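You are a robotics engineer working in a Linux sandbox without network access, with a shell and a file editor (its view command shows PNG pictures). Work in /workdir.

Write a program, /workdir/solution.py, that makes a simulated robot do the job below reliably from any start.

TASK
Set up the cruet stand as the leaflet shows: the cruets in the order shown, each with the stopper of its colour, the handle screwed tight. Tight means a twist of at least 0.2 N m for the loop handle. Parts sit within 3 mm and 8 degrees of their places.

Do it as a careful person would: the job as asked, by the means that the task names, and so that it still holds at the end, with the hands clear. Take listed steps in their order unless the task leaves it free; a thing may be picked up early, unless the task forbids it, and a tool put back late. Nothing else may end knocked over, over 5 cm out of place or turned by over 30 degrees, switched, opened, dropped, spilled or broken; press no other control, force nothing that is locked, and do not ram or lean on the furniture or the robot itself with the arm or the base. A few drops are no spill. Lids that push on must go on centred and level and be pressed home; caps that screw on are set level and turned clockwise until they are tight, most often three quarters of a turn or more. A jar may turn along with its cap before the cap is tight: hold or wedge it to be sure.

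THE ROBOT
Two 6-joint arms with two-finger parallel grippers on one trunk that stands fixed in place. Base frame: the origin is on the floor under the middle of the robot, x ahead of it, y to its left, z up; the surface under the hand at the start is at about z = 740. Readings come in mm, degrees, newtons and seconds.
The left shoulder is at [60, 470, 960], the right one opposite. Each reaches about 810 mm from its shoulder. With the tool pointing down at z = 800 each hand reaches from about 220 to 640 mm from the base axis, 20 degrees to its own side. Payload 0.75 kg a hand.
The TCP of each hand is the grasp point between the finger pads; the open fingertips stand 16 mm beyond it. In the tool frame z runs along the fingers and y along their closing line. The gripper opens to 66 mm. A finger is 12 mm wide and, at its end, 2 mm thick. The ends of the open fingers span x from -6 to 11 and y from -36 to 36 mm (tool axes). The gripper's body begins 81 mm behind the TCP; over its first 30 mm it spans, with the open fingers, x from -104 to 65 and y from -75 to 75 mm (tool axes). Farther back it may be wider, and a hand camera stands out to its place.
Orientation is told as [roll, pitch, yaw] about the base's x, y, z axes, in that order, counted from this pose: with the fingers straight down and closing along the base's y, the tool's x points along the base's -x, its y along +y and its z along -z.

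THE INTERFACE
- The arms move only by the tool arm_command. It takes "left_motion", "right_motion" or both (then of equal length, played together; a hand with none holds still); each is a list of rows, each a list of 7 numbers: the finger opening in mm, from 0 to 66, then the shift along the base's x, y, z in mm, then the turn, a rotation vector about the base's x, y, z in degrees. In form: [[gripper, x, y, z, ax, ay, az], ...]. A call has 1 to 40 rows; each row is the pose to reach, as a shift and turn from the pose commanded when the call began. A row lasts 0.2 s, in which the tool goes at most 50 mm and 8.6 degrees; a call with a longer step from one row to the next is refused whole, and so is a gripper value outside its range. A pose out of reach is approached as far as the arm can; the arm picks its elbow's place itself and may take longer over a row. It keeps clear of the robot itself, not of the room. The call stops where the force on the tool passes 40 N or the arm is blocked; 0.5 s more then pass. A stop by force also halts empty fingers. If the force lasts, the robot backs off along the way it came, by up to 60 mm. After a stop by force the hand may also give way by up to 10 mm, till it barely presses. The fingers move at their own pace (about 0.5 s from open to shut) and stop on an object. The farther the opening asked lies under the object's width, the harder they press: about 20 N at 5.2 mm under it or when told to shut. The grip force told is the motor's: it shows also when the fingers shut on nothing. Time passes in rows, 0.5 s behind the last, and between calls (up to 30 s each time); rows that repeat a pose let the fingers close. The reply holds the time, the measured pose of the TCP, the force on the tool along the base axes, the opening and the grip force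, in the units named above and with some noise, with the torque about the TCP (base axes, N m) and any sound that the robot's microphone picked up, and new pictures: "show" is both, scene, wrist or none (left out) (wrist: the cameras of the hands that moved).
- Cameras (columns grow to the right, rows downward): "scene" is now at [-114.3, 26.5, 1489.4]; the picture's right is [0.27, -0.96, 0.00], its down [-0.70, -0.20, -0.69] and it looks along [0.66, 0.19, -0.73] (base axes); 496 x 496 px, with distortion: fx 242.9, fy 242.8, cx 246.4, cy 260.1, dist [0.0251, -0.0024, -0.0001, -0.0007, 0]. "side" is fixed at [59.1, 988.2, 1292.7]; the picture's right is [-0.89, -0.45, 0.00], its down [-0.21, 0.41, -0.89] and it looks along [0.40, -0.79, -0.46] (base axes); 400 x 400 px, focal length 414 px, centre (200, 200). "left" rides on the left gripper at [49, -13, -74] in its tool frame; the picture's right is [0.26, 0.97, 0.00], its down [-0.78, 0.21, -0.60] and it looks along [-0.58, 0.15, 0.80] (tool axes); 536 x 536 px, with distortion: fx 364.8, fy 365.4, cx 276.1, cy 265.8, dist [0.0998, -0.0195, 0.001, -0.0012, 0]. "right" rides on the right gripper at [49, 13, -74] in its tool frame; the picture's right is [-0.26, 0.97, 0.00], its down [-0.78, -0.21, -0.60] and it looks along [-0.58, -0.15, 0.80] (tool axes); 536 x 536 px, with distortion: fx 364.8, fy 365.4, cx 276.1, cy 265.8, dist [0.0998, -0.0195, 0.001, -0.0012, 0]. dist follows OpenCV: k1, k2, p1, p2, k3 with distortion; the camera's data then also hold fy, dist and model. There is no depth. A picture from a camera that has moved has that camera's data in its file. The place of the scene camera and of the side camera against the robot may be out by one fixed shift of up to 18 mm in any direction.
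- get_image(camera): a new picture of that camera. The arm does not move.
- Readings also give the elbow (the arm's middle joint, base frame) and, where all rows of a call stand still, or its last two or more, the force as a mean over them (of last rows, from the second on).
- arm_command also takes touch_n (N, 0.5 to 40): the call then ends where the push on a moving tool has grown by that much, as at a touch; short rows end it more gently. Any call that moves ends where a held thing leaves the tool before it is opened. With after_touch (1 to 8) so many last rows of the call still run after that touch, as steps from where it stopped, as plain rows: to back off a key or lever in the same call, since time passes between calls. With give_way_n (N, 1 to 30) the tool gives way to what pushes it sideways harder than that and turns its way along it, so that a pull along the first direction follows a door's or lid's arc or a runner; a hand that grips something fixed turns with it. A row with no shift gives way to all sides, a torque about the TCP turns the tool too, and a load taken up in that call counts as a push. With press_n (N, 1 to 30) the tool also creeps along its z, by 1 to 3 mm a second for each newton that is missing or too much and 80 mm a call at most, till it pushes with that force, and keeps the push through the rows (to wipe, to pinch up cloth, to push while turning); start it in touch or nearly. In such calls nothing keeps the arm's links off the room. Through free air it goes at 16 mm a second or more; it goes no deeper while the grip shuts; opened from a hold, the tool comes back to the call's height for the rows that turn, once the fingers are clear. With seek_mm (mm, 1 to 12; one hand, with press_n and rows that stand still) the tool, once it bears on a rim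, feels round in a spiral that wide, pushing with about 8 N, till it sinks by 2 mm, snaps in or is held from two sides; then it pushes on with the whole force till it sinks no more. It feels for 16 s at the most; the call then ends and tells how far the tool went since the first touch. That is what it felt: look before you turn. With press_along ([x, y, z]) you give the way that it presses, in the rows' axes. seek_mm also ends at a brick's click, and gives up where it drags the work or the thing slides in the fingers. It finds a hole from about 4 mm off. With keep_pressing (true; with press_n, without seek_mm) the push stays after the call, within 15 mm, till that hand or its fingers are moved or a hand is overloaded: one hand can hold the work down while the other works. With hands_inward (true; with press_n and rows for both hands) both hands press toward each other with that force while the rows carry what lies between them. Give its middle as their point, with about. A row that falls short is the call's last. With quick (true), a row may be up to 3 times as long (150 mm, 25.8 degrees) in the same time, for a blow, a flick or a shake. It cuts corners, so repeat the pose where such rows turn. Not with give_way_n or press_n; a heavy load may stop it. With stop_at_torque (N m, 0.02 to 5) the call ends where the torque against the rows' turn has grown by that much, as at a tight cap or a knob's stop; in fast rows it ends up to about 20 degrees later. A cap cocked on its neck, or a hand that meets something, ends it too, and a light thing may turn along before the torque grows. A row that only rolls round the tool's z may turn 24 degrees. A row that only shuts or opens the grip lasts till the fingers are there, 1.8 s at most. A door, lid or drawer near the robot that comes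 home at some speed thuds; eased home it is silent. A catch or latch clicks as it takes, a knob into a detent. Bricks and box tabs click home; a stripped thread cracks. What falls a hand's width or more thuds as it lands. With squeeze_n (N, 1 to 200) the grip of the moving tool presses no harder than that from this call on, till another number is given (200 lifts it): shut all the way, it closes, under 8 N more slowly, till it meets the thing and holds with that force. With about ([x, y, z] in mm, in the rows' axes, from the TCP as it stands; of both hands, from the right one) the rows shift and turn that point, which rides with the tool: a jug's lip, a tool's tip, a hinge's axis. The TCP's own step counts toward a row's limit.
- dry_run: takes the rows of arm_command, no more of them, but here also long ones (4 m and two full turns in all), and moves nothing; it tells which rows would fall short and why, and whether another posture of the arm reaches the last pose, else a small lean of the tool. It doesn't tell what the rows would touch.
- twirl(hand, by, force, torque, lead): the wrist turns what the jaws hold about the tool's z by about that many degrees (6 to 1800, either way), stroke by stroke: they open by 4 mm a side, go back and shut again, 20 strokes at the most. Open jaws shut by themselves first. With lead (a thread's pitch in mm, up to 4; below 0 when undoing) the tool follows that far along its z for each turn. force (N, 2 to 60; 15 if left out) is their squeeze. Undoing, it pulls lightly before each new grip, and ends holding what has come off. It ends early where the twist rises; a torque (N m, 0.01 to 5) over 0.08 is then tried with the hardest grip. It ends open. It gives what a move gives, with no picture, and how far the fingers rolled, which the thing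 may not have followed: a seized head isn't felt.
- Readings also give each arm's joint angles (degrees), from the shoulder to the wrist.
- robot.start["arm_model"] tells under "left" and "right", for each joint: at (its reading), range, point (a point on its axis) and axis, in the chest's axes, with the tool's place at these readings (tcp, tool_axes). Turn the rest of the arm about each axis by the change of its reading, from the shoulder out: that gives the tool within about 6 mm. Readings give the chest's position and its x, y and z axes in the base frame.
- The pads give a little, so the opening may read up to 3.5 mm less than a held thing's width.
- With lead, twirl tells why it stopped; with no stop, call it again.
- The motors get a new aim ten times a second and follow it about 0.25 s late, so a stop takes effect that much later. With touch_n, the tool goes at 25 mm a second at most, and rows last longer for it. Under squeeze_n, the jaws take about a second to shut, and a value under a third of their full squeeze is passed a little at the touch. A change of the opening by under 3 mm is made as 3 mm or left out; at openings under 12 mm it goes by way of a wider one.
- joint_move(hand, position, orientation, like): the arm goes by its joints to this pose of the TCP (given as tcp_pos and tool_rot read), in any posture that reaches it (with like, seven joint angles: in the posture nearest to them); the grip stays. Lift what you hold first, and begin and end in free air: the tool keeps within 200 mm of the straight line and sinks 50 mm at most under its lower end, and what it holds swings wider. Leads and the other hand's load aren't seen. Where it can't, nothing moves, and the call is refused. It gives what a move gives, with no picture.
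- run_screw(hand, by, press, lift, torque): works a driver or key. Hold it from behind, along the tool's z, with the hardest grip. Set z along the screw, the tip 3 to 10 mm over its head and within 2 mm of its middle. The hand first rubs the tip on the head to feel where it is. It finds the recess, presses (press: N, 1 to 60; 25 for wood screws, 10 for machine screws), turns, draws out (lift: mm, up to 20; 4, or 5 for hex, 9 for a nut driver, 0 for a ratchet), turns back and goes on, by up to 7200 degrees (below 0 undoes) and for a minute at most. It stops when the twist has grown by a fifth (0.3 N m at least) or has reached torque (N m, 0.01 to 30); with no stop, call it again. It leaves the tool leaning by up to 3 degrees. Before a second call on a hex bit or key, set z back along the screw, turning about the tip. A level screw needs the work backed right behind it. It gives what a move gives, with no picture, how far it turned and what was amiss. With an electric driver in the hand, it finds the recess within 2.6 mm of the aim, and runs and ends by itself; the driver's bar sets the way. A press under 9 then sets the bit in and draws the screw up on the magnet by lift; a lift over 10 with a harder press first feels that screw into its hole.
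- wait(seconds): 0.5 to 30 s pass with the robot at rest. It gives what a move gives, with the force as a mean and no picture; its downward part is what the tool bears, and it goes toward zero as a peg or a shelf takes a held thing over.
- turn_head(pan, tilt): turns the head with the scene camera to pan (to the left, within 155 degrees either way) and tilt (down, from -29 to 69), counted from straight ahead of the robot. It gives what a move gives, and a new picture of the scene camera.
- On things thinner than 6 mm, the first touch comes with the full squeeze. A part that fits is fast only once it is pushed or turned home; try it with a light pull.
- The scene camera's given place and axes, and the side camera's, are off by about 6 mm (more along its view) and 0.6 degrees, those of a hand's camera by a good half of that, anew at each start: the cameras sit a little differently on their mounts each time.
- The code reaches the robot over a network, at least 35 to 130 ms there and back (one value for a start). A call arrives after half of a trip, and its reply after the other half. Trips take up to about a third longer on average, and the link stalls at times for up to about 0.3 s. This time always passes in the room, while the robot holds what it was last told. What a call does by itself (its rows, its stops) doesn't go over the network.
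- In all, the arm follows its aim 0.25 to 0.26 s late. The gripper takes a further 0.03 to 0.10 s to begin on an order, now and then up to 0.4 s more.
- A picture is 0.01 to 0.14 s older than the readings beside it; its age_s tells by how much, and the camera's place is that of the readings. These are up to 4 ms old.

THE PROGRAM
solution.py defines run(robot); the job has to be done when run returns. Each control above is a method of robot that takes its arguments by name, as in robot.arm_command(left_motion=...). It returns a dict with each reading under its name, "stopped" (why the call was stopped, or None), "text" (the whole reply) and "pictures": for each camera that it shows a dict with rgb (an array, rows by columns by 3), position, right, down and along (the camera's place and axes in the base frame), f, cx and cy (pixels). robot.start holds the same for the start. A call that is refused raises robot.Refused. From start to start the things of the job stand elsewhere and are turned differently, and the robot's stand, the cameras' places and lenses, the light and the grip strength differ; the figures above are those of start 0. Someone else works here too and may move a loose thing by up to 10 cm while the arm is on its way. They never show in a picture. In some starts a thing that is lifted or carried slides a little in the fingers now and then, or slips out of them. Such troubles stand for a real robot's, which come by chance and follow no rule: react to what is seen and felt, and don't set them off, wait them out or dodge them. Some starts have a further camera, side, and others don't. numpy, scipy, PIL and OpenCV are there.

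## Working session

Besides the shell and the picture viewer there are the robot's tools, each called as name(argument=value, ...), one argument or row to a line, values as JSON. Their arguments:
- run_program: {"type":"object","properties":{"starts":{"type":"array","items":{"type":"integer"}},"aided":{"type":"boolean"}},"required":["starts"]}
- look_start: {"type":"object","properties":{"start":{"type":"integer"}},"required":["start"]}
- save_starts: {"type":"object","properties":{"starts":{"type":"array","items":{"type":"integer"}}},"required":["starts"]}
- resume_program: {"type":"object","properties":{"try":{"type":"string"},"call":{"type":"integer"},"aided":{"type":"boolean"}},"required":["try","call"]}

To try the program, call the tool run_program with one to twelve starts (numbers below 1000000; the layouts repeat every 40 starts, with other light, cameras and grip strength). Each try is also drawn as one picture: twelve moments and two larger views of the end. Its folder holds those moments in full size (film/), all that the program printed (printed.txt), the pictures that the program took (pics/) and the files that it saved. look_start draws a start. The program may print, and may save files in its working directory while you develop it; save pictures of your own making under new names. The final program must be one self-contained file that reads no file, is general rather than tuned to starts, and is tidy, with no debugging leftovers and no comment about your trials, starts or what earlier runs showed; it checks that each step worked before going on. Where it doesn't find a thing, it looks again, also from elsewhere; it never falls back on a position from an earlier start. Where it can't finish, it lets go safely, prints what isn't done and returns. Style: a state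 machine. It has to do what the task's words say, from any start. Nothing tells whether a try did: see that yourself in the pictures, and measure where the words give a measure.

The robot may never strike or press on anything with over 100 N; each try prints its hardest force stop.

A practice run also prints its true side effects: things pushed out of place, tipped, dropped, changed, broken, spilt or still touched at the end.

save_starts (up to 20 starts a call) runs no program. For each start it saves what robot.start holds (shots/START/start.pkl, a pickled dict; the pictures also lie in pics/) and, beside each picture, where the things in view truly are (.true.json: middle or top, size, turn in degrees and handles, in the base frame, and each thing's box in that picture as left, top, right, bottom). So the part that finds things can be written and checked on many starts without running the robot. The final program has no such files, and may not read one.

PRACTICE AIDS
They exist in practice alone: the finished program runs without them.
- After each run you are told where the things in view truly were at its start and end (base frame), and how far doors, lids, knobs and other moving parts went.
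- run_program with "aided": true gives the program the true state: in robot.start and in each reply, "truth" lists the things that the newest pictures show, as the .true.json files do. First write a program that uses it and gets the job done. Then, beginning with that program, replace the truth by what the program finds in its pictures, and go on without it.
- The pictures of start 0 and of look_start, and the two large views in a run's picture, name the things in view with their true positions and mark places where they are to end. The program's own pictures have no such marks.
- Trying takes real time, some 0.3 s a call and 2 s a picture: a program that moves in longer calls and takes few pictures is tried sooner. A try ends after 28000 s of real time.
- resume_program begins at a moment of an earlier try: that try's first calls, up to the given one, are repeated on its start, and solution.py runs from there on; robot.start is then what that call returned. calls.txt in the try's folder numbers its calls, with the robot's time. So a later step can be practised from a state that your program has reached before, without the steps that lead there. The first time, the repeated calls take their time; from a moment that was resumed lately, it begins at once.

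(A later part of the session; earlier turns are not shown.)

View /workdir/v/a.jpg

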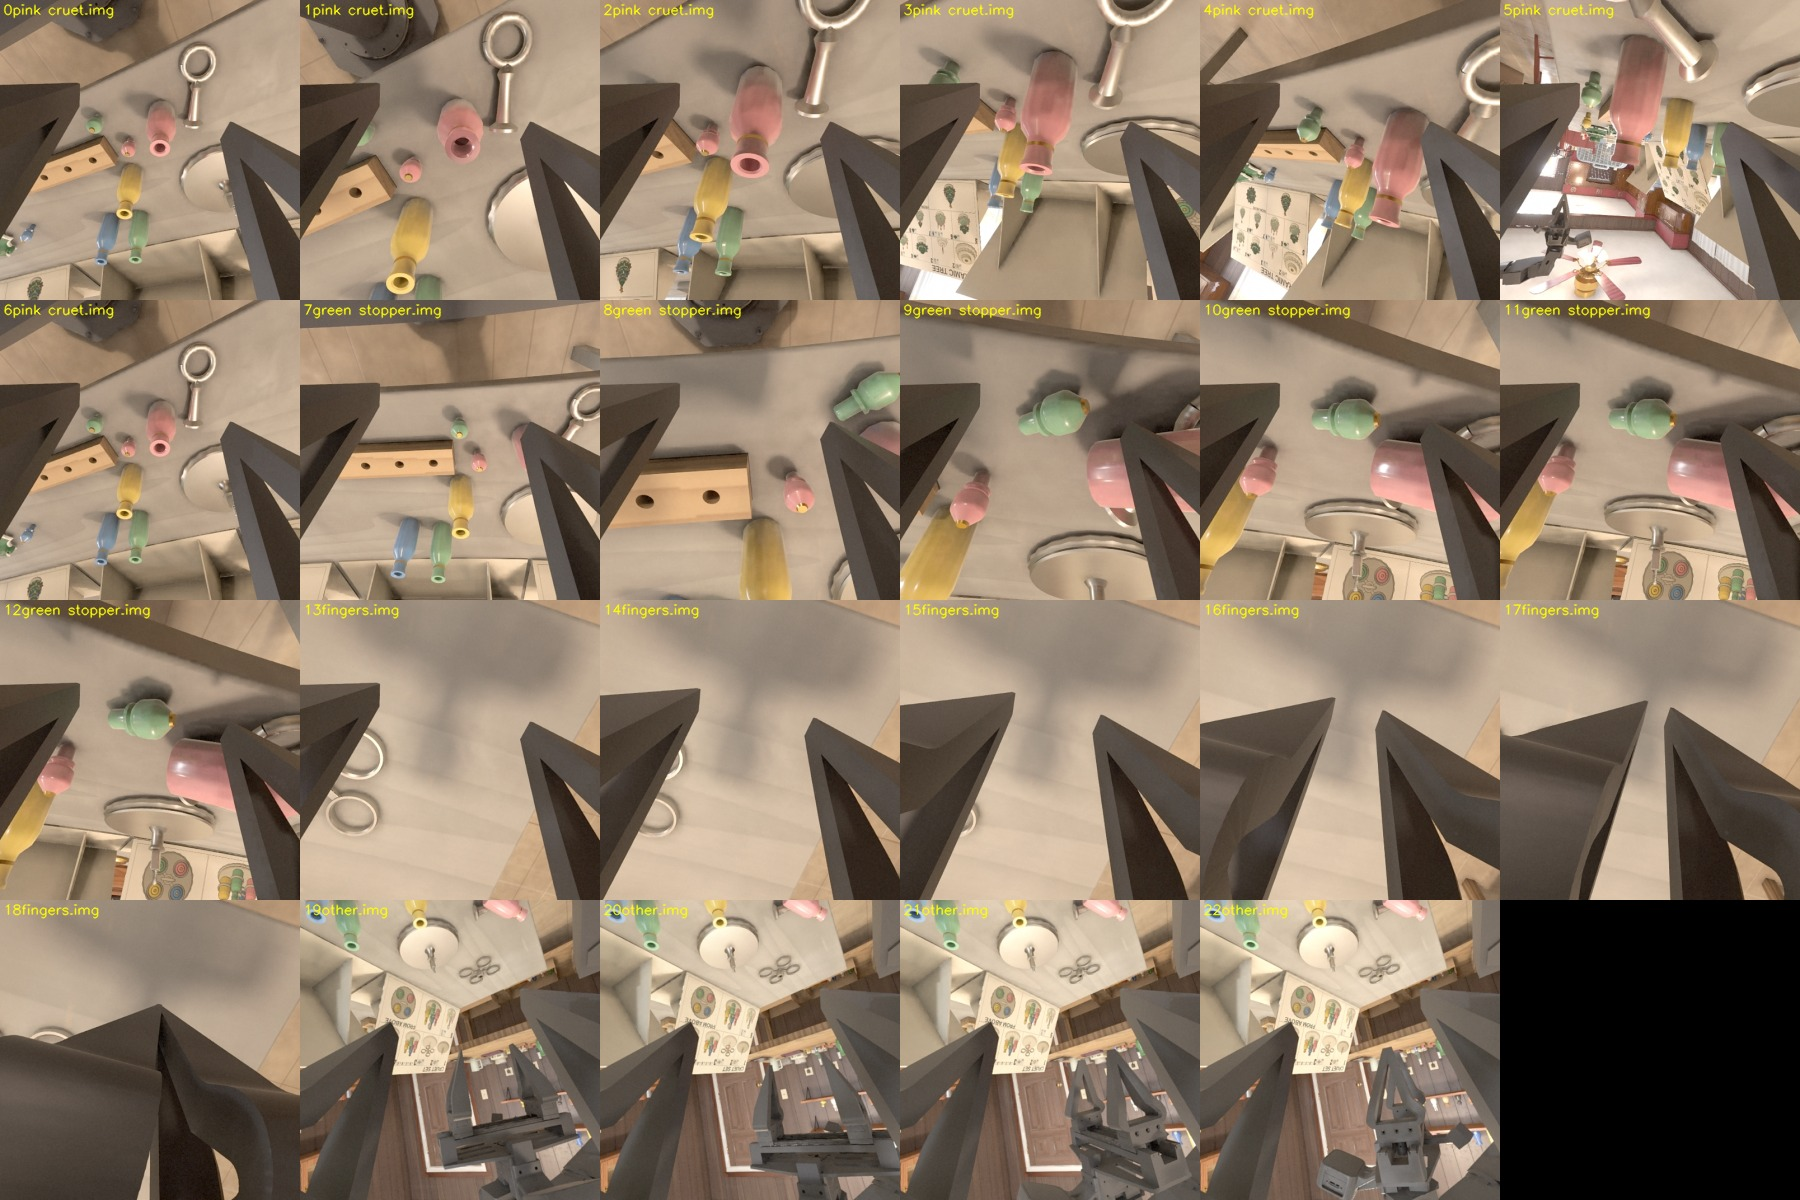

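```bash
cd /workdir; ls; wc -l src/*.py *.py
```

```text
base0.py
cam0.py
exp_motion.py
kin0.py
lg.py
mock.py
mont.py
ortho.py
pics
plot.py
runs
shapefit.py
shapes0.py
shots
solution.py
src
start0
t1.py
t2.py
tru.py
v
view0.py
  155 src/a_geom.py
  128 src/b_solids.py
   29 base0.py
    8 cam0.py
   47 exp_motion.py
   32 kin0.py
    9 lg.py
   29 mock.py
   14 mont.py
    7 ortho.py
   11 plot.py
   32 shapefit.py
   23 shapes0.py
  226 solution.py
   21 t1.py
   10 t2.py
    7 tru.py
   88 view0.py
  876 total
```

```bash
cd /workdir; cat src/a_geom.py; cat src/b_solids.py
```

```text
import itertools

import cv2
import numpy as np
from scipy import ndimage
from scipy.optimize import least_squares
from scipy.spatial import ConvexHull
from scipy.spatial.transform import Rotation

# ---------------------------------------------------------------- geometry

UP = np.array([0.0, 0.0, 1.0])
TOOL_DOWN = np.diag([-1.0, 1.0, -1.0])


def unit(v):
    v = np.asarray(v, float)
    return v / np.maximum(np.linalg.norm(v, axis=-1, keepdims=True), 1e-12)


def norm(v):
    return float(np.linalg.norm(v))


def wrap(angle, period=360.0):
    return (angle + period / 2) % period - period / 2


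def rot(vector):
    """Rotation matrix of a rotation vector in degrees."""
    return cv2.Rodrigues(np.radians(np.asarray(vector, float)))[0]


def rotvec(matrix):
    return Rotation.from_matrix(matrix).as_rotvec(degrees=True)


def rot_axis(index, angle):
    c, s = np.cos(np.radians(angle)), np.sin(np.radians(angle))
    i, j = (index + 1) % 3, (index + 2) % 3
    matrix = np.eye(3)
    matrix[i, i], matrix[i, j], matrix[j, i], matrix[j, j] = c, -s, s, c
    return matrix


def swing(a, b):
    """The least rotation that takes direction a to direction b."""
    axis = np.cross(unit(a), unit(b))
    return rot(unit(axis) * np.degrees(np.arctan2(norm(axis), unit(a) @ unit(b))))


def angle_between(a, b):
    return float(np.degrees(np.arccos(np.clip(unit(a) @ unit(b), -1, 1))))


def heading(v):
    return float(np.degrees(np.arctan2(v[1], v[0])))


def direction(angle):
    return rot_axis(2, angle)[:, 0]


class Pose:
    """A rigid placement: rotation R and position p."""

    def __init__(self, p=(0, 0, 0), R=None):
        self.p = np.array(p, float)
        self.R = np.eye(3) if R is None else np.array(R, float)

    def __matmul__(self, other):
        return Pose(self.p + self.R @ other.p, self.R @ other.R)

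    def __call__(self, points):
        return np.asarray(points, float) @ self.R.T + self.p

    @property
    def axis(self):
        return self.R[:, 2]

    def inverse(self):
        return Pose(-self.R.T @ self.p, self.R.T)

    def shifted(self, shift):
        return Pose(self.p + shift, self.R)

    def raised(self, height):
        return self.shifted(UP * height)

    def turned(self, turn, about=None):
        about = self.p if about is None else about
        return Pose(about + turn @ (self.p - about), turn @ self.R)

    def toward(self, other, share):
        return Pose(self.p + share * (other.p - self.p), rot(share * rotvec(other.R @ self.R.T)) @ self.R)


def tool_axes(yaw, tilt=0.0):
    """Fingers down, closing line level, leaning by tilt so that they point along the heading yaw."""
    return rot_axis(2, yaw) @ rot_axis(1, -tilt) @ TOOL_DOWN


# ---------------------------------------------------------------- kinematics

UPPER_ARM = np.array([60.0, 0.0, 300.0])
FOREARM, HAND = 300.0, 199.7
FLANGE_TO_TOOL = np.array([[0.0, 0, 1], [0, 1, 0], [-1, 0, 0]])
JOINT_LOW = np.array([-175.0, -104, 2, -175, -105, -175])
JOINT_HIGH = np.array([175.0, 70, 178, 175, 126, 175])


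class Chain:
    """The six joints of one arm."""

    def __init__(self, side):
        self.sign = -1.0 if side == "left" else 1.0
        self.shoulder = np.array([60.0, -470.0 * self.sign, 960.0])

    def links(self, q):
        """Each joint's point and axis, and the tool's pose."""
        R1 = rot_axis(2, self.sign * q[0])
        R2 = R1 @ rot_axis(1, q[1])
        R3 = R2 @ rot_axis(1, q[2] - 90)
        R5 = R3 @ rot_axis(0, self.sign * q[3]) @ rot_axis(1, q[4])
        R6 = R5 @ rot_axis(0, self.sign * q[5])
        elbow = self.shoulder + R2 @ UPPER_ARM
        wrist = elbow + R3[:, 0] * FOREARM
        points = np.array([self.shoulder, self.shoulder, elbow, wrist, wrist, wrist])
        axes = np.array([self.sign * UP, R1[:, 1], R1[:, 1], self.sign * R3[:, 0], R5[:, 1], self.sign * R5[:, 0]])
        return points, axes, Pose(wrist + R6[:, 0] * HAND, R6 @ FLANGE_TO_TOOL)

    def forward(self, q):
        return self.links(q)[2]

    def inverse(self, pose, near=None):
        """Joint angles for a tool pose (wrist bent forward, or as in near); None out of reach."""
        d = pose.p - HAND * pose.axis - self.shoulder
        radius, span, upper = np.hypot(d[0], d[1]), norm(d), norm(UPPER_ARM)
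        if not 60 < span < upper + FOREARM - 0.05:
            return None
        lift = np.arccos((upper ** 2 + span ** 2 - FOREARM ** 2) / (2 * upper * span))
        bend = np.arccos((upper ** 2 + FOREARM ** 2 - span ** 2) / (2 * upper * FOREARM))
        offset = np.degrees(np.arctan2(UPPER_ARM[0], UPPER_ARM[2]))
        q = np.zeros(6)
        q[0] = self.sign * heading(d)
        q[1] = 90 - np.degrees(np.arctan2(d[2], radius) + lift) - offset
        q[2] = 180 - np.degrees(bend) + offset
        M = (rot_axis(2, self.sign * q[0]) @ rot_axis(1, q[1] + q[2] - 90)).T @ pose.R @ FLANGE_TO_TOOL.T
        q[3] = self.sign * np.degrees(np.arctan2(M[1, 0], -M[2, 0]))
        q[4] = np.degrees(np.arccos(np.clip(M[0, 0], -1, 1)))
        q[5] = self.sign * np.degrees(np.arctan2(M[0, 1], M[0, 2]))
        if near is None:
            return q
        options = [q, q * [1, 1, 1, 1, -1, 1] + [0, 0, 0, 180, 0, 180]]
        return min((near + wrap(o - near) for o in options), key=lambda o: norm(o - near))


# ---------------------------------------------------------------- solids and their edges

class Lathe:
    """A solid of revolution. The profile (radius, height) runs anticlockwise; creases are its drawn corners."""

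    CELL = 0.25

    def __init__(self, profile, creases=(), place=None, spacing=2.5):
        self.profile = np.array(profile, float)
        self.place = place or Pose()
        r, z = self.profile.T
        self.low, self.size = z.min(), np.array([r.max(), np.ptp(z)])
        self.centre = self.place([0, 0, self.low + self.size[1] / 2])
        self.reach = float(np.hypot(self.size[0], self.size[1] / 2))
        self.section = np.zeros((self.size[::-1] / self.CELL + 4).astype(int), np.uint8)
        outline = (self.profile - [0, self.low]) / self.CELL + [0, 1]
        cv2.fillPoly(self.section, [np.round(outline * 16).astype(np.int32)], 1, shift=4)
        self.section = cv2.erode(self.section, np.ones((3, 3), np.uint8)).astype(bool)
        step = np.roll(self.profile, -1, 0) - self.profile
        corners = [(k, a) for k in range(len(r)) if r[k] > 0
                   for a in np.linspace(0, 2 * np.pi, int(2 * np.pi * r[k] / spacing) + 4, endpoint=False)]
        counts = np.maximum(np.round(np.linalg.norm(step, axis=1) / spacing), 1).astype(int)
        sides = [(k, (i + 0.5) / n, s) for k, n in enumerate(counts) if r[k] + np.roll(r, -1)[k] > 0
                 for i in range(n) for s in (-1, 1)]
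        self.corner, self.corner_angle = np.array([c[0] for c in corners]), np.array([c[1] for c in corners])
        self.side, self.side_share, self.side_sign = (np.array(column) for column in zip(*sides))
        self.crease = np.isin(self.corner, list(creases))

    def edges(self, eye):
        """Points, tangents and outward normals of the edges; which are outline, and which are drawn at all."""
        eye = self.place.inverse()(eye)
        distance, bearing = max(np.hypot(eye[0], eye[1]), 1e-6), np.arctan2(eye[1], eye[0])
        step = np.roll(self.profile, -1, 0) - self.profile
        normal = unit(step[:, ::-1] * [1, -1])

        def spun(rz, angle):
            return np.c_[rz[:, 0] * np.cos(angle), rz[:, 0] * np.sin(angle), rz[:, 1]]

        k, angle = self.corner, self.corner_angle
        points = spun(self.profile[k], angle)
        before, after = spun(normal[k - 1], angle), spun(normal[k], angle)
        front_before, front_after = ((before * (eye - points)).sum(1) > 0), ((after * (eye - points)).sum(1) > 0)
        convex = (normal[k - 1] * step[k]).sum(1) < 0
        outline = (front_before != front_after) & convex
        drawn = outline | (self.crease & front_before & front_after)
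        rims = points, np.c_[-np.sin(angle), np.cos(angle), 0 * angle], unit(before + after), outline, drawn

        k = self.side
        rz = self.profile[k] + step[k] * self.side_share[:, None]
        slope = normal[k, 1] / np.where(abs(normal[k, 0]) < 1e-9, 1e-9, normal[k, 0])
        cosine = (rz[:, 0] - slope * (eye[2] - rz[:, 1])) / distance
        angle = bearing + self.side_sign * np.arccos(np.clip(cosine, -1, 1))
        drawn = (abs(cosine) < 1) & (normal[k, 0] > 0)
        limbs = spun(rz, angle), spun(unit(step[k]), angle), spun(normal[k], angle), drawn, drawn

        points, tangents, normals, outline, drawn = (np.concatenate(pair) for pair in zip(rims, limbs))
        return self.place(points), tangents @ self.place.R.T, normals @ self.place.R.T, outline, drawn

    def hides(self, eye, points):
        hidden = np.zeros(len(points), bool)
        length = np.linalg.norm(points - eye, axis=1)
        rays = (points - eye) / length[:, None]
        middle = rays @ (self.centre - eye)
        half = np.sqrt(np.maximum(self.reach ** 2 - norm(self.centre - eye) ** 2 + middle ** 2, 0))
        first, last = middle - half, np.minimum(middle + half, length - 0.3)
        near = (half > 0) & (last > first)
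        if near.any():
            depth = first[near, None] + (last - first)[near, None] * np.linspace(0, 1, 32)
            local = self.place.inverse()(eye) + (rays[near] @ self.place.R)[:, None] * depth[..., None]
            rows = np.clip((local[..., 2] - self.low) / self.CELL + 1.5, 0, self.section.shape[0] - 1).astype(int)
            columns = np.minimum(np.hypot(local[..., 0], local[..., 1]) / self.CELL + 0.5, self.section.shape[1] - 1)
            hidden[near] = self.section[rows, columns.astype(int)].any(1)
        return hidden


class Wire:
    """Straight edges, each from one point to another."""

    def __init__(self, segments, spacing=1.5):
        self.segments = np.array(segments, float)
        counts = np.linalg.norm(self.segments[:, 1] - self.segments[:, 0], axis=1) // spacing + 1
        self.index = np.repeat(np.arange(len(counts)), counts.astype(int))
        self.share = np.concatenate([(np.arange(n) + 0.5) / n for n in counts])[:, None]

    def edges(self, eye):
        a, b = self.segments[self.index, 0], self.segments[self.index, 1]
        drawn = np.ones(len(a), bool)
        return a + self.share * (b - a), unit(b - a), np.zeros_like(a), ~drawn, drawn

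    def hides(self, eye, points):
        return np.zeros(len(points), bool)


class Convex(Wire):
    """The convex hull of some corners, with the given straight edges."""

    def __init__(self, corners, segments=None, spacing=1.5):
        super().__init__([corners[:2]] if segments is None else segments, spacing)
        self.planes = ConvexHull(corners).equations

    def hides(self, eye, points):
        start = self.planes[:, :3] @ eye + self.planes[:, 3] + 0.15
        rate = (points - eye) @ self.planes[:, :3].T
        cross = -start / np.where(abs(rate) < 1e-9, 1e-9, rate)
        return np.where(rate < 0, cross, 0).max(1) < np.where(rate >= 0, cross, 1).min(1)


class Shape:
    """A rigid thing made of solids. A round one looks the same however it is turned about its z."""

    def __init__(self, solids, middle, is_round=False):
        self.solids, self.middle, self.is_round = solids, np.array([0.0, 0.0, middle]), is_round

    def edges(self, eye):
        return [np.concatenate(column) for column in zip(*(solid.edges(eye) for solid in self.solids))]

    def hides(self, eye, points):
        return np.any([solid.hides(eye, points) for solid in self.solids], axis=0)


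def square(side, height):
    return np.array([[x * side / 2, y * side / 2, height] for x, y in ((1, 1), (-1, 1), (-1, -1), (1, -1))])


def loop_of(corners):
    return list(zip(corners, np.roll(corners, -1, 0)))
```

```bash
cd /workdir; cat view0.py shapes0.py shapefit.py exp_motion.py lg.py tru.py mock.py
```

```text
class View:
    def __init__(self, picture, pose=None):
        self.rgb = picture["rgb"]
        given = np.array([picture["right"], picture["down"], picture["along"]], float).T
        u,_,vt=np.linalg.svd(given)
        self.pose = pose or Pose(picture["position"], u@vt)
        self.focal = np.array([picture["f"], picture.get("fy", picture["f"])])
        self.centre = np.array([picture["cx"], picture["cy"]])
        self.dist = np.array(picture.get("dist", np.zeros(5)), float)
        self.smooth = cv2.GaussianBlur(self.rgb.astype(np.float32), (0, 0), 0.7)
        self._maps=None
    def project(self, points):
        local = (np.asarray(points,float) - self.pose.p) @ self.pose.R
        depth=np.maximum(local[..., 2],1e-3)
        x, y = np.clip(local[..., 0] / depth,-1.6,1.6), np.clip(local[..., 1] / depth,-1.6,1.6)
        k1, k2, p1, p2, _ = self.dist
        r2 = x * x + y * y
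        gain = 1 + k1 * r2 + k2 * r2 * r2
        return np.stack([x * gain + 2 * p1 * x * y + p2 * (r2 + 2 * x * x), y * gain + p1 * (r2 + 2 * y * y) + 2 * p2 * x * y], -1) * self.focal + self.centre
    def ray(self, pixels):
        K=np.array([[self.focal[0],0,self.centre[0]],[0,self.focal[1],self.centre[1]],[0,0,1]])
        xy=cv2.undistortPoints(np.array(pixels,float).reshape(-1,1,2),K,self.dist)[:,0]
        return unit(np.c_[xy,np.ones(len(xy))]@self.pose.R.T)
    def sample(self,px,im=None):
        im=self.smooth if im is None else im
        px=np.asarray(px,np.float32); sh=px.shape[:-1]; px=px.reshape(sh[0],-1,2)
        return cv2.remap(im,px,None,cv2.INTER_LINEAR,borderMode=cv2.BORDER_REPLICATE).reshape(*sh,-1)
    def maps(self):
        if self._maps is None:
            s=cv2.GaussianBlur(self.smooth,(0,0),0.8)
            gx,gy=cv2.Sobel(s,-1,1,0)/8,cv2.Sobel(s,-1,0,1)/8
            xx,xy,yy=(gx*gx).mean(2),(gx*gy).mean(2),(gy*gy).mean(2)
            g0=3*np.sqrt(np.percentile(xx+yy,25))+.3
            out=[]
            for b in range(8):
                c,s_=np.cos(b*np.pi/8),np.sin(b*np.pi/8)
                a=np.sqrt(np.maximum(c*c*xx+2*c*s_*xy+s_*s_*yy,0)); t=np.sqrt(np.maximum(xx+yy-a*a,0))
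                out.append(cv2.GaussianBlur(((a-t)/(np.hypot(a,t)+g0)).astype(np.float32),(0,0),1.0))
            self._maps=np.array(out); self.g0=g0
        return self._maps
    def contour(self,shape,pose,others=()):
        eye=pose.inverse()(self.pose.p)
        P,T,N,sil,ok=shape.edges(eye); idx=np.flatnonzero(ok)
        px=self.project(pose(P[idx])); idx=idx[((px>3)&(px<self.rgb.shape[0]-4)).all(1)]
        idx=idx[~shape.hides(eye,P[idx])]
        for s,p in others:
            idx=idx[~s.hides(p.inverse()(self.pose.p),p.inverse()(pose(P[idx])))]
        W=pose(P[idx]); px=self.project(W); t=self.project(pose(P[idx]+.1*T[idx]))-px
        n=unit(t[:,::-1]*[1,-1]); n*=np.where(((self.project(pose(P[idx]+.1*N[idx]))-px)*n).sum(1)<0,-1,1)[:,None]
        return idx,W,px,n,sil[idx]
    def peaks(self,px,n,L):
        self.maps()
        t=np.arange(-L-1.5,L+1.6,.5); tang=n[:,::-1]*[1,-1]
        prof=np.mean([self.sample(px[:,None]+a*tang[:,None]+t[None,:,None]*n[:,None]) for a in(-1.2,0,1.2)],0)
        g=np.sqrt(((prof[:,2:]-prof[:,:-2])**2).mean(2)); g=ndimage.convolve1d(g,[.25,.5,.25],axis=1)
        a,b,c=g[:,:-2],g[:,1:-1],g[:,2:]
        pk=(b>a)&(b>=c); pos=t[2:-2]+.25*np.clip((a-c)/np.minimum(a-2*b+c,-1e-6),-1,1)
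        return pos,pk*b*b/(b*b+self.g0**2)*np.sqrt(b/(b.max(1,keepdims=True)+1e-6))
    def slide(self,shape,pose,R,others=()):
        idx,W,px,n,sil=self.contour(shape,pose,others)
        M=np.pad(self.maps(),((0,0),(R,R),(R,R))); b=np.round(np.arctan2(n[:,1],n[:,0])/np.pi*8).astype(int)%8; q=np.round(px).astype(int)
        S=np.zeros((2*R+1,2*R+1),np.float32)
        for (x,y),k in zip(q,b): S+=M[k,y:y+2*R+1,x:x+2*R+1]
        y,x=np.unravel_index(S.argmax(),S.shape)
        c=W.mean(0); u=self.project(c); r0=self.ray(u)[0]; r1=self.ray(u+[x-R,y-R])[0]
        return pose.turned(swing(r0,r1),self.pose.p),S.max()/max(len(px),1)
    def fit(self,shape,pose,sp=(20,20,5),sr=(3,3,30),others=(),Ls=(8,4,2.5)):
        p0=pose; W0=np.diag(1/np.r_[sp,sr]**2)
        for L in Ls:
            idx,W,px,n,sil=self.contour(shape,pose,others); pos,w=self.peaks(px,n,L); c=pose(shape.middle)
            J=np.stack([((self.project(W+.1*e)-px)*n).sum(1)*10 for e in np.eye(3)],1)
            J=np.c_[J,np.cross(W-c,J)*np.pi/180]
            d0=np.r_[c-p0(shape.middle),rotvec(pose.R@p0.R.T)]; d=np.zeros(6)
            for sg in np.geomspace(L/2,max(L/6,.6),8):
                a=w*np.exp(-.5*((pos-(J@d)[:,None])/sg)**2); tot=a.sum(1); u=tot/(tot+.15); m=(a*pos).sum(1)/(tot+1e-9)
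                H=(J.T*u)@J/4; d=np.linalg.solve(H+W0,(J.T*u)@m/4-W0@d0)
            pose=pose.turned(rot(d[3:]),c).shifted(d[:3])
        self.last=dict(idx=idx,target=px+n*m[:,None],n=n,u=u,H=H)
        return pose,u.mean()
    def draw(self,im,shape,pose,others=(),col=(0,255,0),scale=1,org=(0,0)):
        idx,W,px,n,sil=self.contour(shape,pose,others)
        for p,s in zip(px,sil): cv2.circle(im,tuple(np.round(((p-org+.5)*scale-.5)*4).astype(int)),3,col if s else (0,200,255),-1,cv2.LINE_AA,2)
    def crop(self,items,size=500,margin=15,others=()):
        px=np.concatenate([self.contour(s,p)[2] for s,p in items]); c=(px.min(0)+px.max(0))/2; r=np.ptp(px,axis=0).max()/2+margin
        sc=size/(2*r); org=c-r; M=np.array([[sc,0,(-org[0]+.5)*sc-.5],[0,sc,(-org[1]+.5)*sc-.5]])
        im=cv2.warpAffine(self.rgb[...,::-1].copy(),M,(size,size),flags=cv2.INTER_CUBIC).astype(float); hi=np.percentile(im,99); im=(np.clip(im/hi,0,1)**.8*255).astype(np.uint8)
        for s,p in items: self.draw(im,s,p,[o for o in list(items)+list(others) if o[1] is not p],scale=sc,org=org)
        return im
exec(open('/workdir/src/a_geom.py').read());exec(open('/workdir/src/b_solids.py').read());exec(open('/workdir/view0.py').read())
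from lg import *
from tru import *
def mk_stand(R=72,h=12,rc=12,rs=7,hc=20,hk=40,rk=11,ht=42,sq=10,hs=64,rt=3,top=77):
    c=np.r_[square(sq,ht),square(sq,hs)]
    return Shape([Lathe([(0,0),(R,0.),(R,h),(0,h)],[2],spacing=4),Lathe([(0,h),(rc,h),(rs,hc),(rs,hk-1),(rk,hk),(rk,ht),(0,ht)],[1,5],spacing=2),
       Convex(c,loop_of(c[:4])+loop_of(c[4:])+list(zip(c[:4],c[4:]))),Lathe([(0,hs),(rt,hs),(rt,top-.6),(rt-.6,top),(0,top)],[],spacing=1.5)],40)
def mk_frame(c=32,ro=24.5,ri=20,rt=21,h=8,rh=11,H=22,sq=10.8,z0=0):
    S=[Lathe([(ri,z0),(ro,z0),(ro,h),(rt,h),(ri,h-1.5)],[2,3],Pose([x*c,y*c,0]),spacing=3) for x in(1,-1) for y in(1,-1)]
    return Shape(S+[Lathe([(0,0),(rh,0),(rh,H-.6),(rh-.6,H),(0,H)],[3],spacing=2),Wire(loop_of(square(sq,H+.01)))],10)
def mk_stopper(r0=5,r1=5.8,z1=1,r2=5.8,z2=13,r3=9,z3=15.5,r4=7,z4=17,r5=10.5,z5=27,r6=3,z6=37,top=38):
    return Shape([Lathe([(0,0),(r0,0),(r1,z1),(r2,z2),(r3,z2),(r3,z3),(r4,z4),(r5,z5),(r6,z6),(r6-.5,top),(0,top)],[],spacing=1.2)],20,True)
def mk_cruet(r0=16,r1=18,z1=2,r2=18.5,z2=52,r3=16,z3=62,r4=9.5,z4=70,r5=10,z5=84,r6=11.5,z6=87,rb=6.5,top=90):
    return Shape([Lathe([(0,0),(r0,0),(r1,z1),(r2,z2),(r3,z3),(r4,z4),(r5,z5),(r6,z6),(r6,top),(rb,top),(rb,70),(0,70)],[8,9],spacing=2)],50,True)
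def mk_handle(rf=14,hf=3.5,r1=8,h1=8,r2=5,h2=55,r3=7,h3=62,R=16,rt=4,zc=81):
    a=np.arange(16)*np.pi/8
    return Shape([Lathe([(3,0),(rf,0),(rf,hf),(r1,h1),(r2,h2),(r3,h3),(0,h3+3),(0,12),(3,12)],[0,1,2],spacing=2),
       Lathe(np.c_[R+rt*np.cos(a),rt*np.sin(a)],[],Pose([0,0,zc],rot([90,0,0])),spacing=2)],50)
def tpose(t):
    R=rot([0,0,t['yaw']]); return Pose([*t['centre'][:2],t['foot_top_z'][0]],R)
def truth_of(n,e):
    for x in load(n)[::-1]: pass
def view(e): return View(e['r']['pictures'][e['side']])
from shapes0 import *
import inspect
def morph(mk,par,base):
    s=mk(**par)
    for a,b in zip(s.solids,base.solids):
        for k in('corner','corner_angle','side','side_share','side_sign','crease','index','share'):
            if hasattr(b,k): setattr(a,k,getattr(b,k))
    return s
def shapefit(mk,items,par=None,fixed=(),Ls=(14,10,8,6,5,4,3,3,2.5,2.5),sp=5,sr=4,ss=3):
    """items: [view, prior pose, pose, others]"""
    p={k:v.default for k,v in inspect.signature(mk).parameters.items()}; p.update(par or {}); names=[k for k in p if k not in fixed]; pin=dict(p); m=len(names); V=len(items)
    for L in Ls:
        base=mk(**p); alts=[morph(mk,{**p,k:p[k]+.1},base) for k in names]; data=[]
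        for v,p0,pose,oth in items:
            if len(v.contour(base,pose,oth)[0])==0: print("empty",len(data),L,p,pose.p)
            idx,W,px,n,sil=v.contour(base,pose,oth); pos,w=v.peaks(px,n,L); c=pose(base.middle); eye=pose.inverse()(v.pose.p)
            J=np.stack([((v.project(W+.1*e)-px)*n).sum(1)*10 for e in np.eye(3)],1); J=np.c_[J,np.cross(W-c,J)*np.pi/180]
            K=np.stack([np.clip(((v.project(pose(a.edges(eye)[0][idx]))-px)*n).sum(1)*10,-12,12) for a in alts],1)
            data.append((J,K,pos,w,c,np.r_[c-p0(base.middle),rotvec(pose.R@p0.R.T)]))
        d=np.zeros(m+6*V); W0=np.r_[np.ones(m)/ss**2,np.tile(np.r_[[1/sp**2]*3,[1/sr**2]*3],V)]; d0=np.r_[[p[k]-pin[k] for k in names],np.concatenate([x[5] for x in data])]
        for sg in np.geomspace(L/2,max(L/5,.6),8):
            H=np.diag(W0); b=-W0*d0; us=[]
            for i,(J,K,pos,w,c,_) in enumerate(data):
                ii=np.r_[np.arange(m),m+6*i+np.arange(6)]; A=np.c_[K,J]
                a=w*np.exp(-.5*((pos-(A@d[ii])[:,None])/sg)**2); tot=a.sum(1); u=tot/(tot+.15); t=(a*pos).sum(1)/(tot+1e-9)
                H[np.ix_(ii,ii)]+=(A.T*u)@A/2; b[ii]+=(A.T*u)@t/2; us.append(u.mean())
            d=np.linalg.solve(H,b)
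        for k,x in zip(names,d): p[k]+=x
        for i,it in enumerate(items): it[2]=it[2].turned(rot(d[m+6*i+3:m+6*i+6]),data[i][4]).shifted(d[m+6*i:m+6*i+3])
    sd=np.sqrt(np.diag(np.linalg.inv(H)))[:m]
    print(', '.join('%s=%.2f'%(k,p[k]) for k in p)); print('sd',sd.round(1)); print('q',np.round(us,2))
    return p
import pickle
class Arm:
    def __init__(s,robot,side,log):
        s.robot,s.side,s.chain,s.log=robot,side,Chain(side),log
        s.slack=np.zeros(6); s.grip=66.; s.read(robot.start)
    def read(s,r):
        s.reply=r
        s.pose=Pose(r[s.side+'_tcp_pos'],Rotation.from_euler('xyz',r[s.side+'_tool_rot'],degrees=True).as_matrix()@TOOL_DOWN)
        qr=np.array(r[s.side+'_joint angles'])[[0,1,3,4,5,6]]
        q=s.chain.inverse(s.pose,qr); s.q=qr if q is None or abs(q-qr).max()>0.5 else q
    def half(s,q):
        pts,ax,T=s.chain.links(q); r=np.hypot(*(pts[3]-pts[0])[:2])
        return np.array([0.12,0.5*(0.2+r/240),0.2,0.3,0.35,0.05])
    def follow(s,qs,tag='',**k):
        c0=s.chain.forward(s.q+s.slack); rows=[]; sl=s.slack.copy(); prev=s.q; last=c0; cs=[]
        for q in qs:
            h=s.half(q); d=q-prev; prev=q
            w=np.clip(abs(d)/0.06,0,1)
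            sl=np.clip(sl+w*(np.sign(d)*h-sl),-h,h)
            c=s.chain.forward(q+sl)
            n=int(max(1,np.ceil(norm(c.p-last.p)/48),np.ceil(norm(rotvec(c.R@last.R.T))/8.3)))
            for i in range(1,n+1):
                m=last.toward(c,i/n); rows.append([float(s.grip),*map(float,m.p-c0.p),*map(float,rotvec(m.R@c0.R.T))])
            last=c
        q0=s.q.copy(); s0=s.slack.copy()
        r=s.robot.arm_command(**{s.side+'_motion':rows},**k); s.read(r)
        s.slack=np.clip(q+sl-s.q,-s.half(s.q),s.half(s.q))
        s.log.append(dict(side=s.side,tag=tag,q0=q0,s0=s0,qt=q,sl=sl,q=s.q.copy(),r=r,n=len(rows)))
        return r
    def go(s,T,tag='',step=35,tol=0.6,it=4,**k):
        qt=s.chain.inverse(T,s.q); assert qt is not None,tag
        n=int(np.ceil(max(norm(T.p-s.pose.p)/step,abs(qt-s.q).max()/7)))+2
        u=np.linspace(0,1,n+1)[1:]; u=1-(1-u)**1.6
        s.follow([s.q+(qt-s.q)*a for a in u],tag+'.go')
        for i in range(it):
            if norm(s.pose.p-T.p)<tol: break
            s.follow([qt,qt],tag+'.fix%d'%i)
    def shot(s,tag=''):
        r=s.robot.get_image(camera=s.side); s.log.append(dict(side=s.side,tag=tag+'.img',q=s.q.copy(),r=r,pose=(s.pose.p,s.pose.R),w=s.reply[s.side+'_gripper_width']))
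        return r
    def look(s,t,dist,yaw,tilt=0,tag='',up=0.2):
        R=tool_axes(yaw,tilt); sy=s.chain.sign
        c=np.array([49,13*sy,-74.]); a=unit(np.array([-0.58,-0.15*sy,0.8])-up*np.array([-0.78,-0.21*sy,-0.6]))
        s.go(Pose(np.array(t)-R@(c+a*dist),R),tag,it=2,tol=1.5); s.shot(tag)
    def up(s,z): s.go(Pose([*s.pose.p[:2],z],s.pose.R),'up',it=0)
    def setgrip(s,g,**k):
        s.grip=g; return s.follow([s.q]*4,'grip',**k)
import pickle,sys,glob,numpy as np,cv2
sys.path.insert(0,'/workdir/src')
from mont import mont
np.set_printoptions(suppress=True,linewidth=190,precision=2)
def rundir(n): return glob.glob('/workdir/runs/%03d_*'%n)[0]
def load(n): return pickle.load(open(rundir(n)+'/log.pkl','rb'))
def shots(n): return [e for e in load(n) if e['tag'].endswith('.img')]
def img(e): return e['r']['pictures'][e['side']]['rgb'][...,::-1].copy()
def gam(im,g=0.6): return (255*(im/255.)**g).astype(np.uint8)
import json,glob,pickle,numpy as np
def things(s):
    d={}
    for f in sorted(glob.glob(f'/workdir/shots/{s}/pics/*.true.json')):
        for t in json.load(open(f))['things']: d[t['name']]=t
    return d
def start(s): return pickle.load(open(f'/workdir/shots/{s}/start.pkl','rb'))
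import sys,runpy,os,pickle,numpy as np
sys.path.insert(0,'/workdir/src');sys.path.insert(0,'/workdir')
from a_geom import *
from tru import *
class Refused(Exception): pass
class Mock:
    Refused=Refused
    def __init__(s,n):
        s.start=start(n); s.T=list(things(n).values()); s.start['truth']=s.T; s.st={}; s.n=0; s.pics=0
        for h in('left','right'):
            s.st[h]=[Pose(s.start[h+'_tcp_pos'],TOOL_DOWN),np.array(s.start[h+'_joint angles'])[[0,1,3,4,5,6]],66.]
    def rep(s):
        r=dict(s.start); s.n+=1
        for h,(P,q,g) in s.st.items():
            r[h+'_tcp_pos']=list(P.p); r[h+'_tool_rot']=list(Rotation.from_matrix(P.R@TOOL_DOWN).as_euler('xyz',degrees=True)); r[h+'_joint angles']=list(np.insert(q,2,0)); r[h+'_gripper_width']=g
        return r
    def arm_command(s,left_motion=None,right_motion=None,**k):
        for h,m in(('left',left_motion),('right',right_motion)):
            if m:
                assert len(m)<=40,len(m); P0=s.st[h][0]
                for row in m:
                    P=Pose(P0.p+row[1:4],rot(row[4:])@P0.R); q=Chain(h).inverse(P,s.st[h][1])
                    if q is None or (q<JOINT_LOW).any() or (q>JOINT_HIGH).any(): print('call',s.n,h,'out of reach',P.p.round(),q if q is None else q.round()); continue
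                    s.st[h]=[P,q,row[0]]
        return s.rep()
    def get_image(s,camera): s.pics+=1; return s.rep()
    def __getattr__(s,n): return lambda **k:s.rep()
if __name__=='__main__':
    g=runpy.run_path('/workdir/solution.py'); os.makedirs('/tmp/mock',exist_ok=True); os.chdir('/tmp/mock'); m=Mock(int(sys.argv[1])); g['run'](m); print('ok',m.n,'calls',m.pics,'pics')
```

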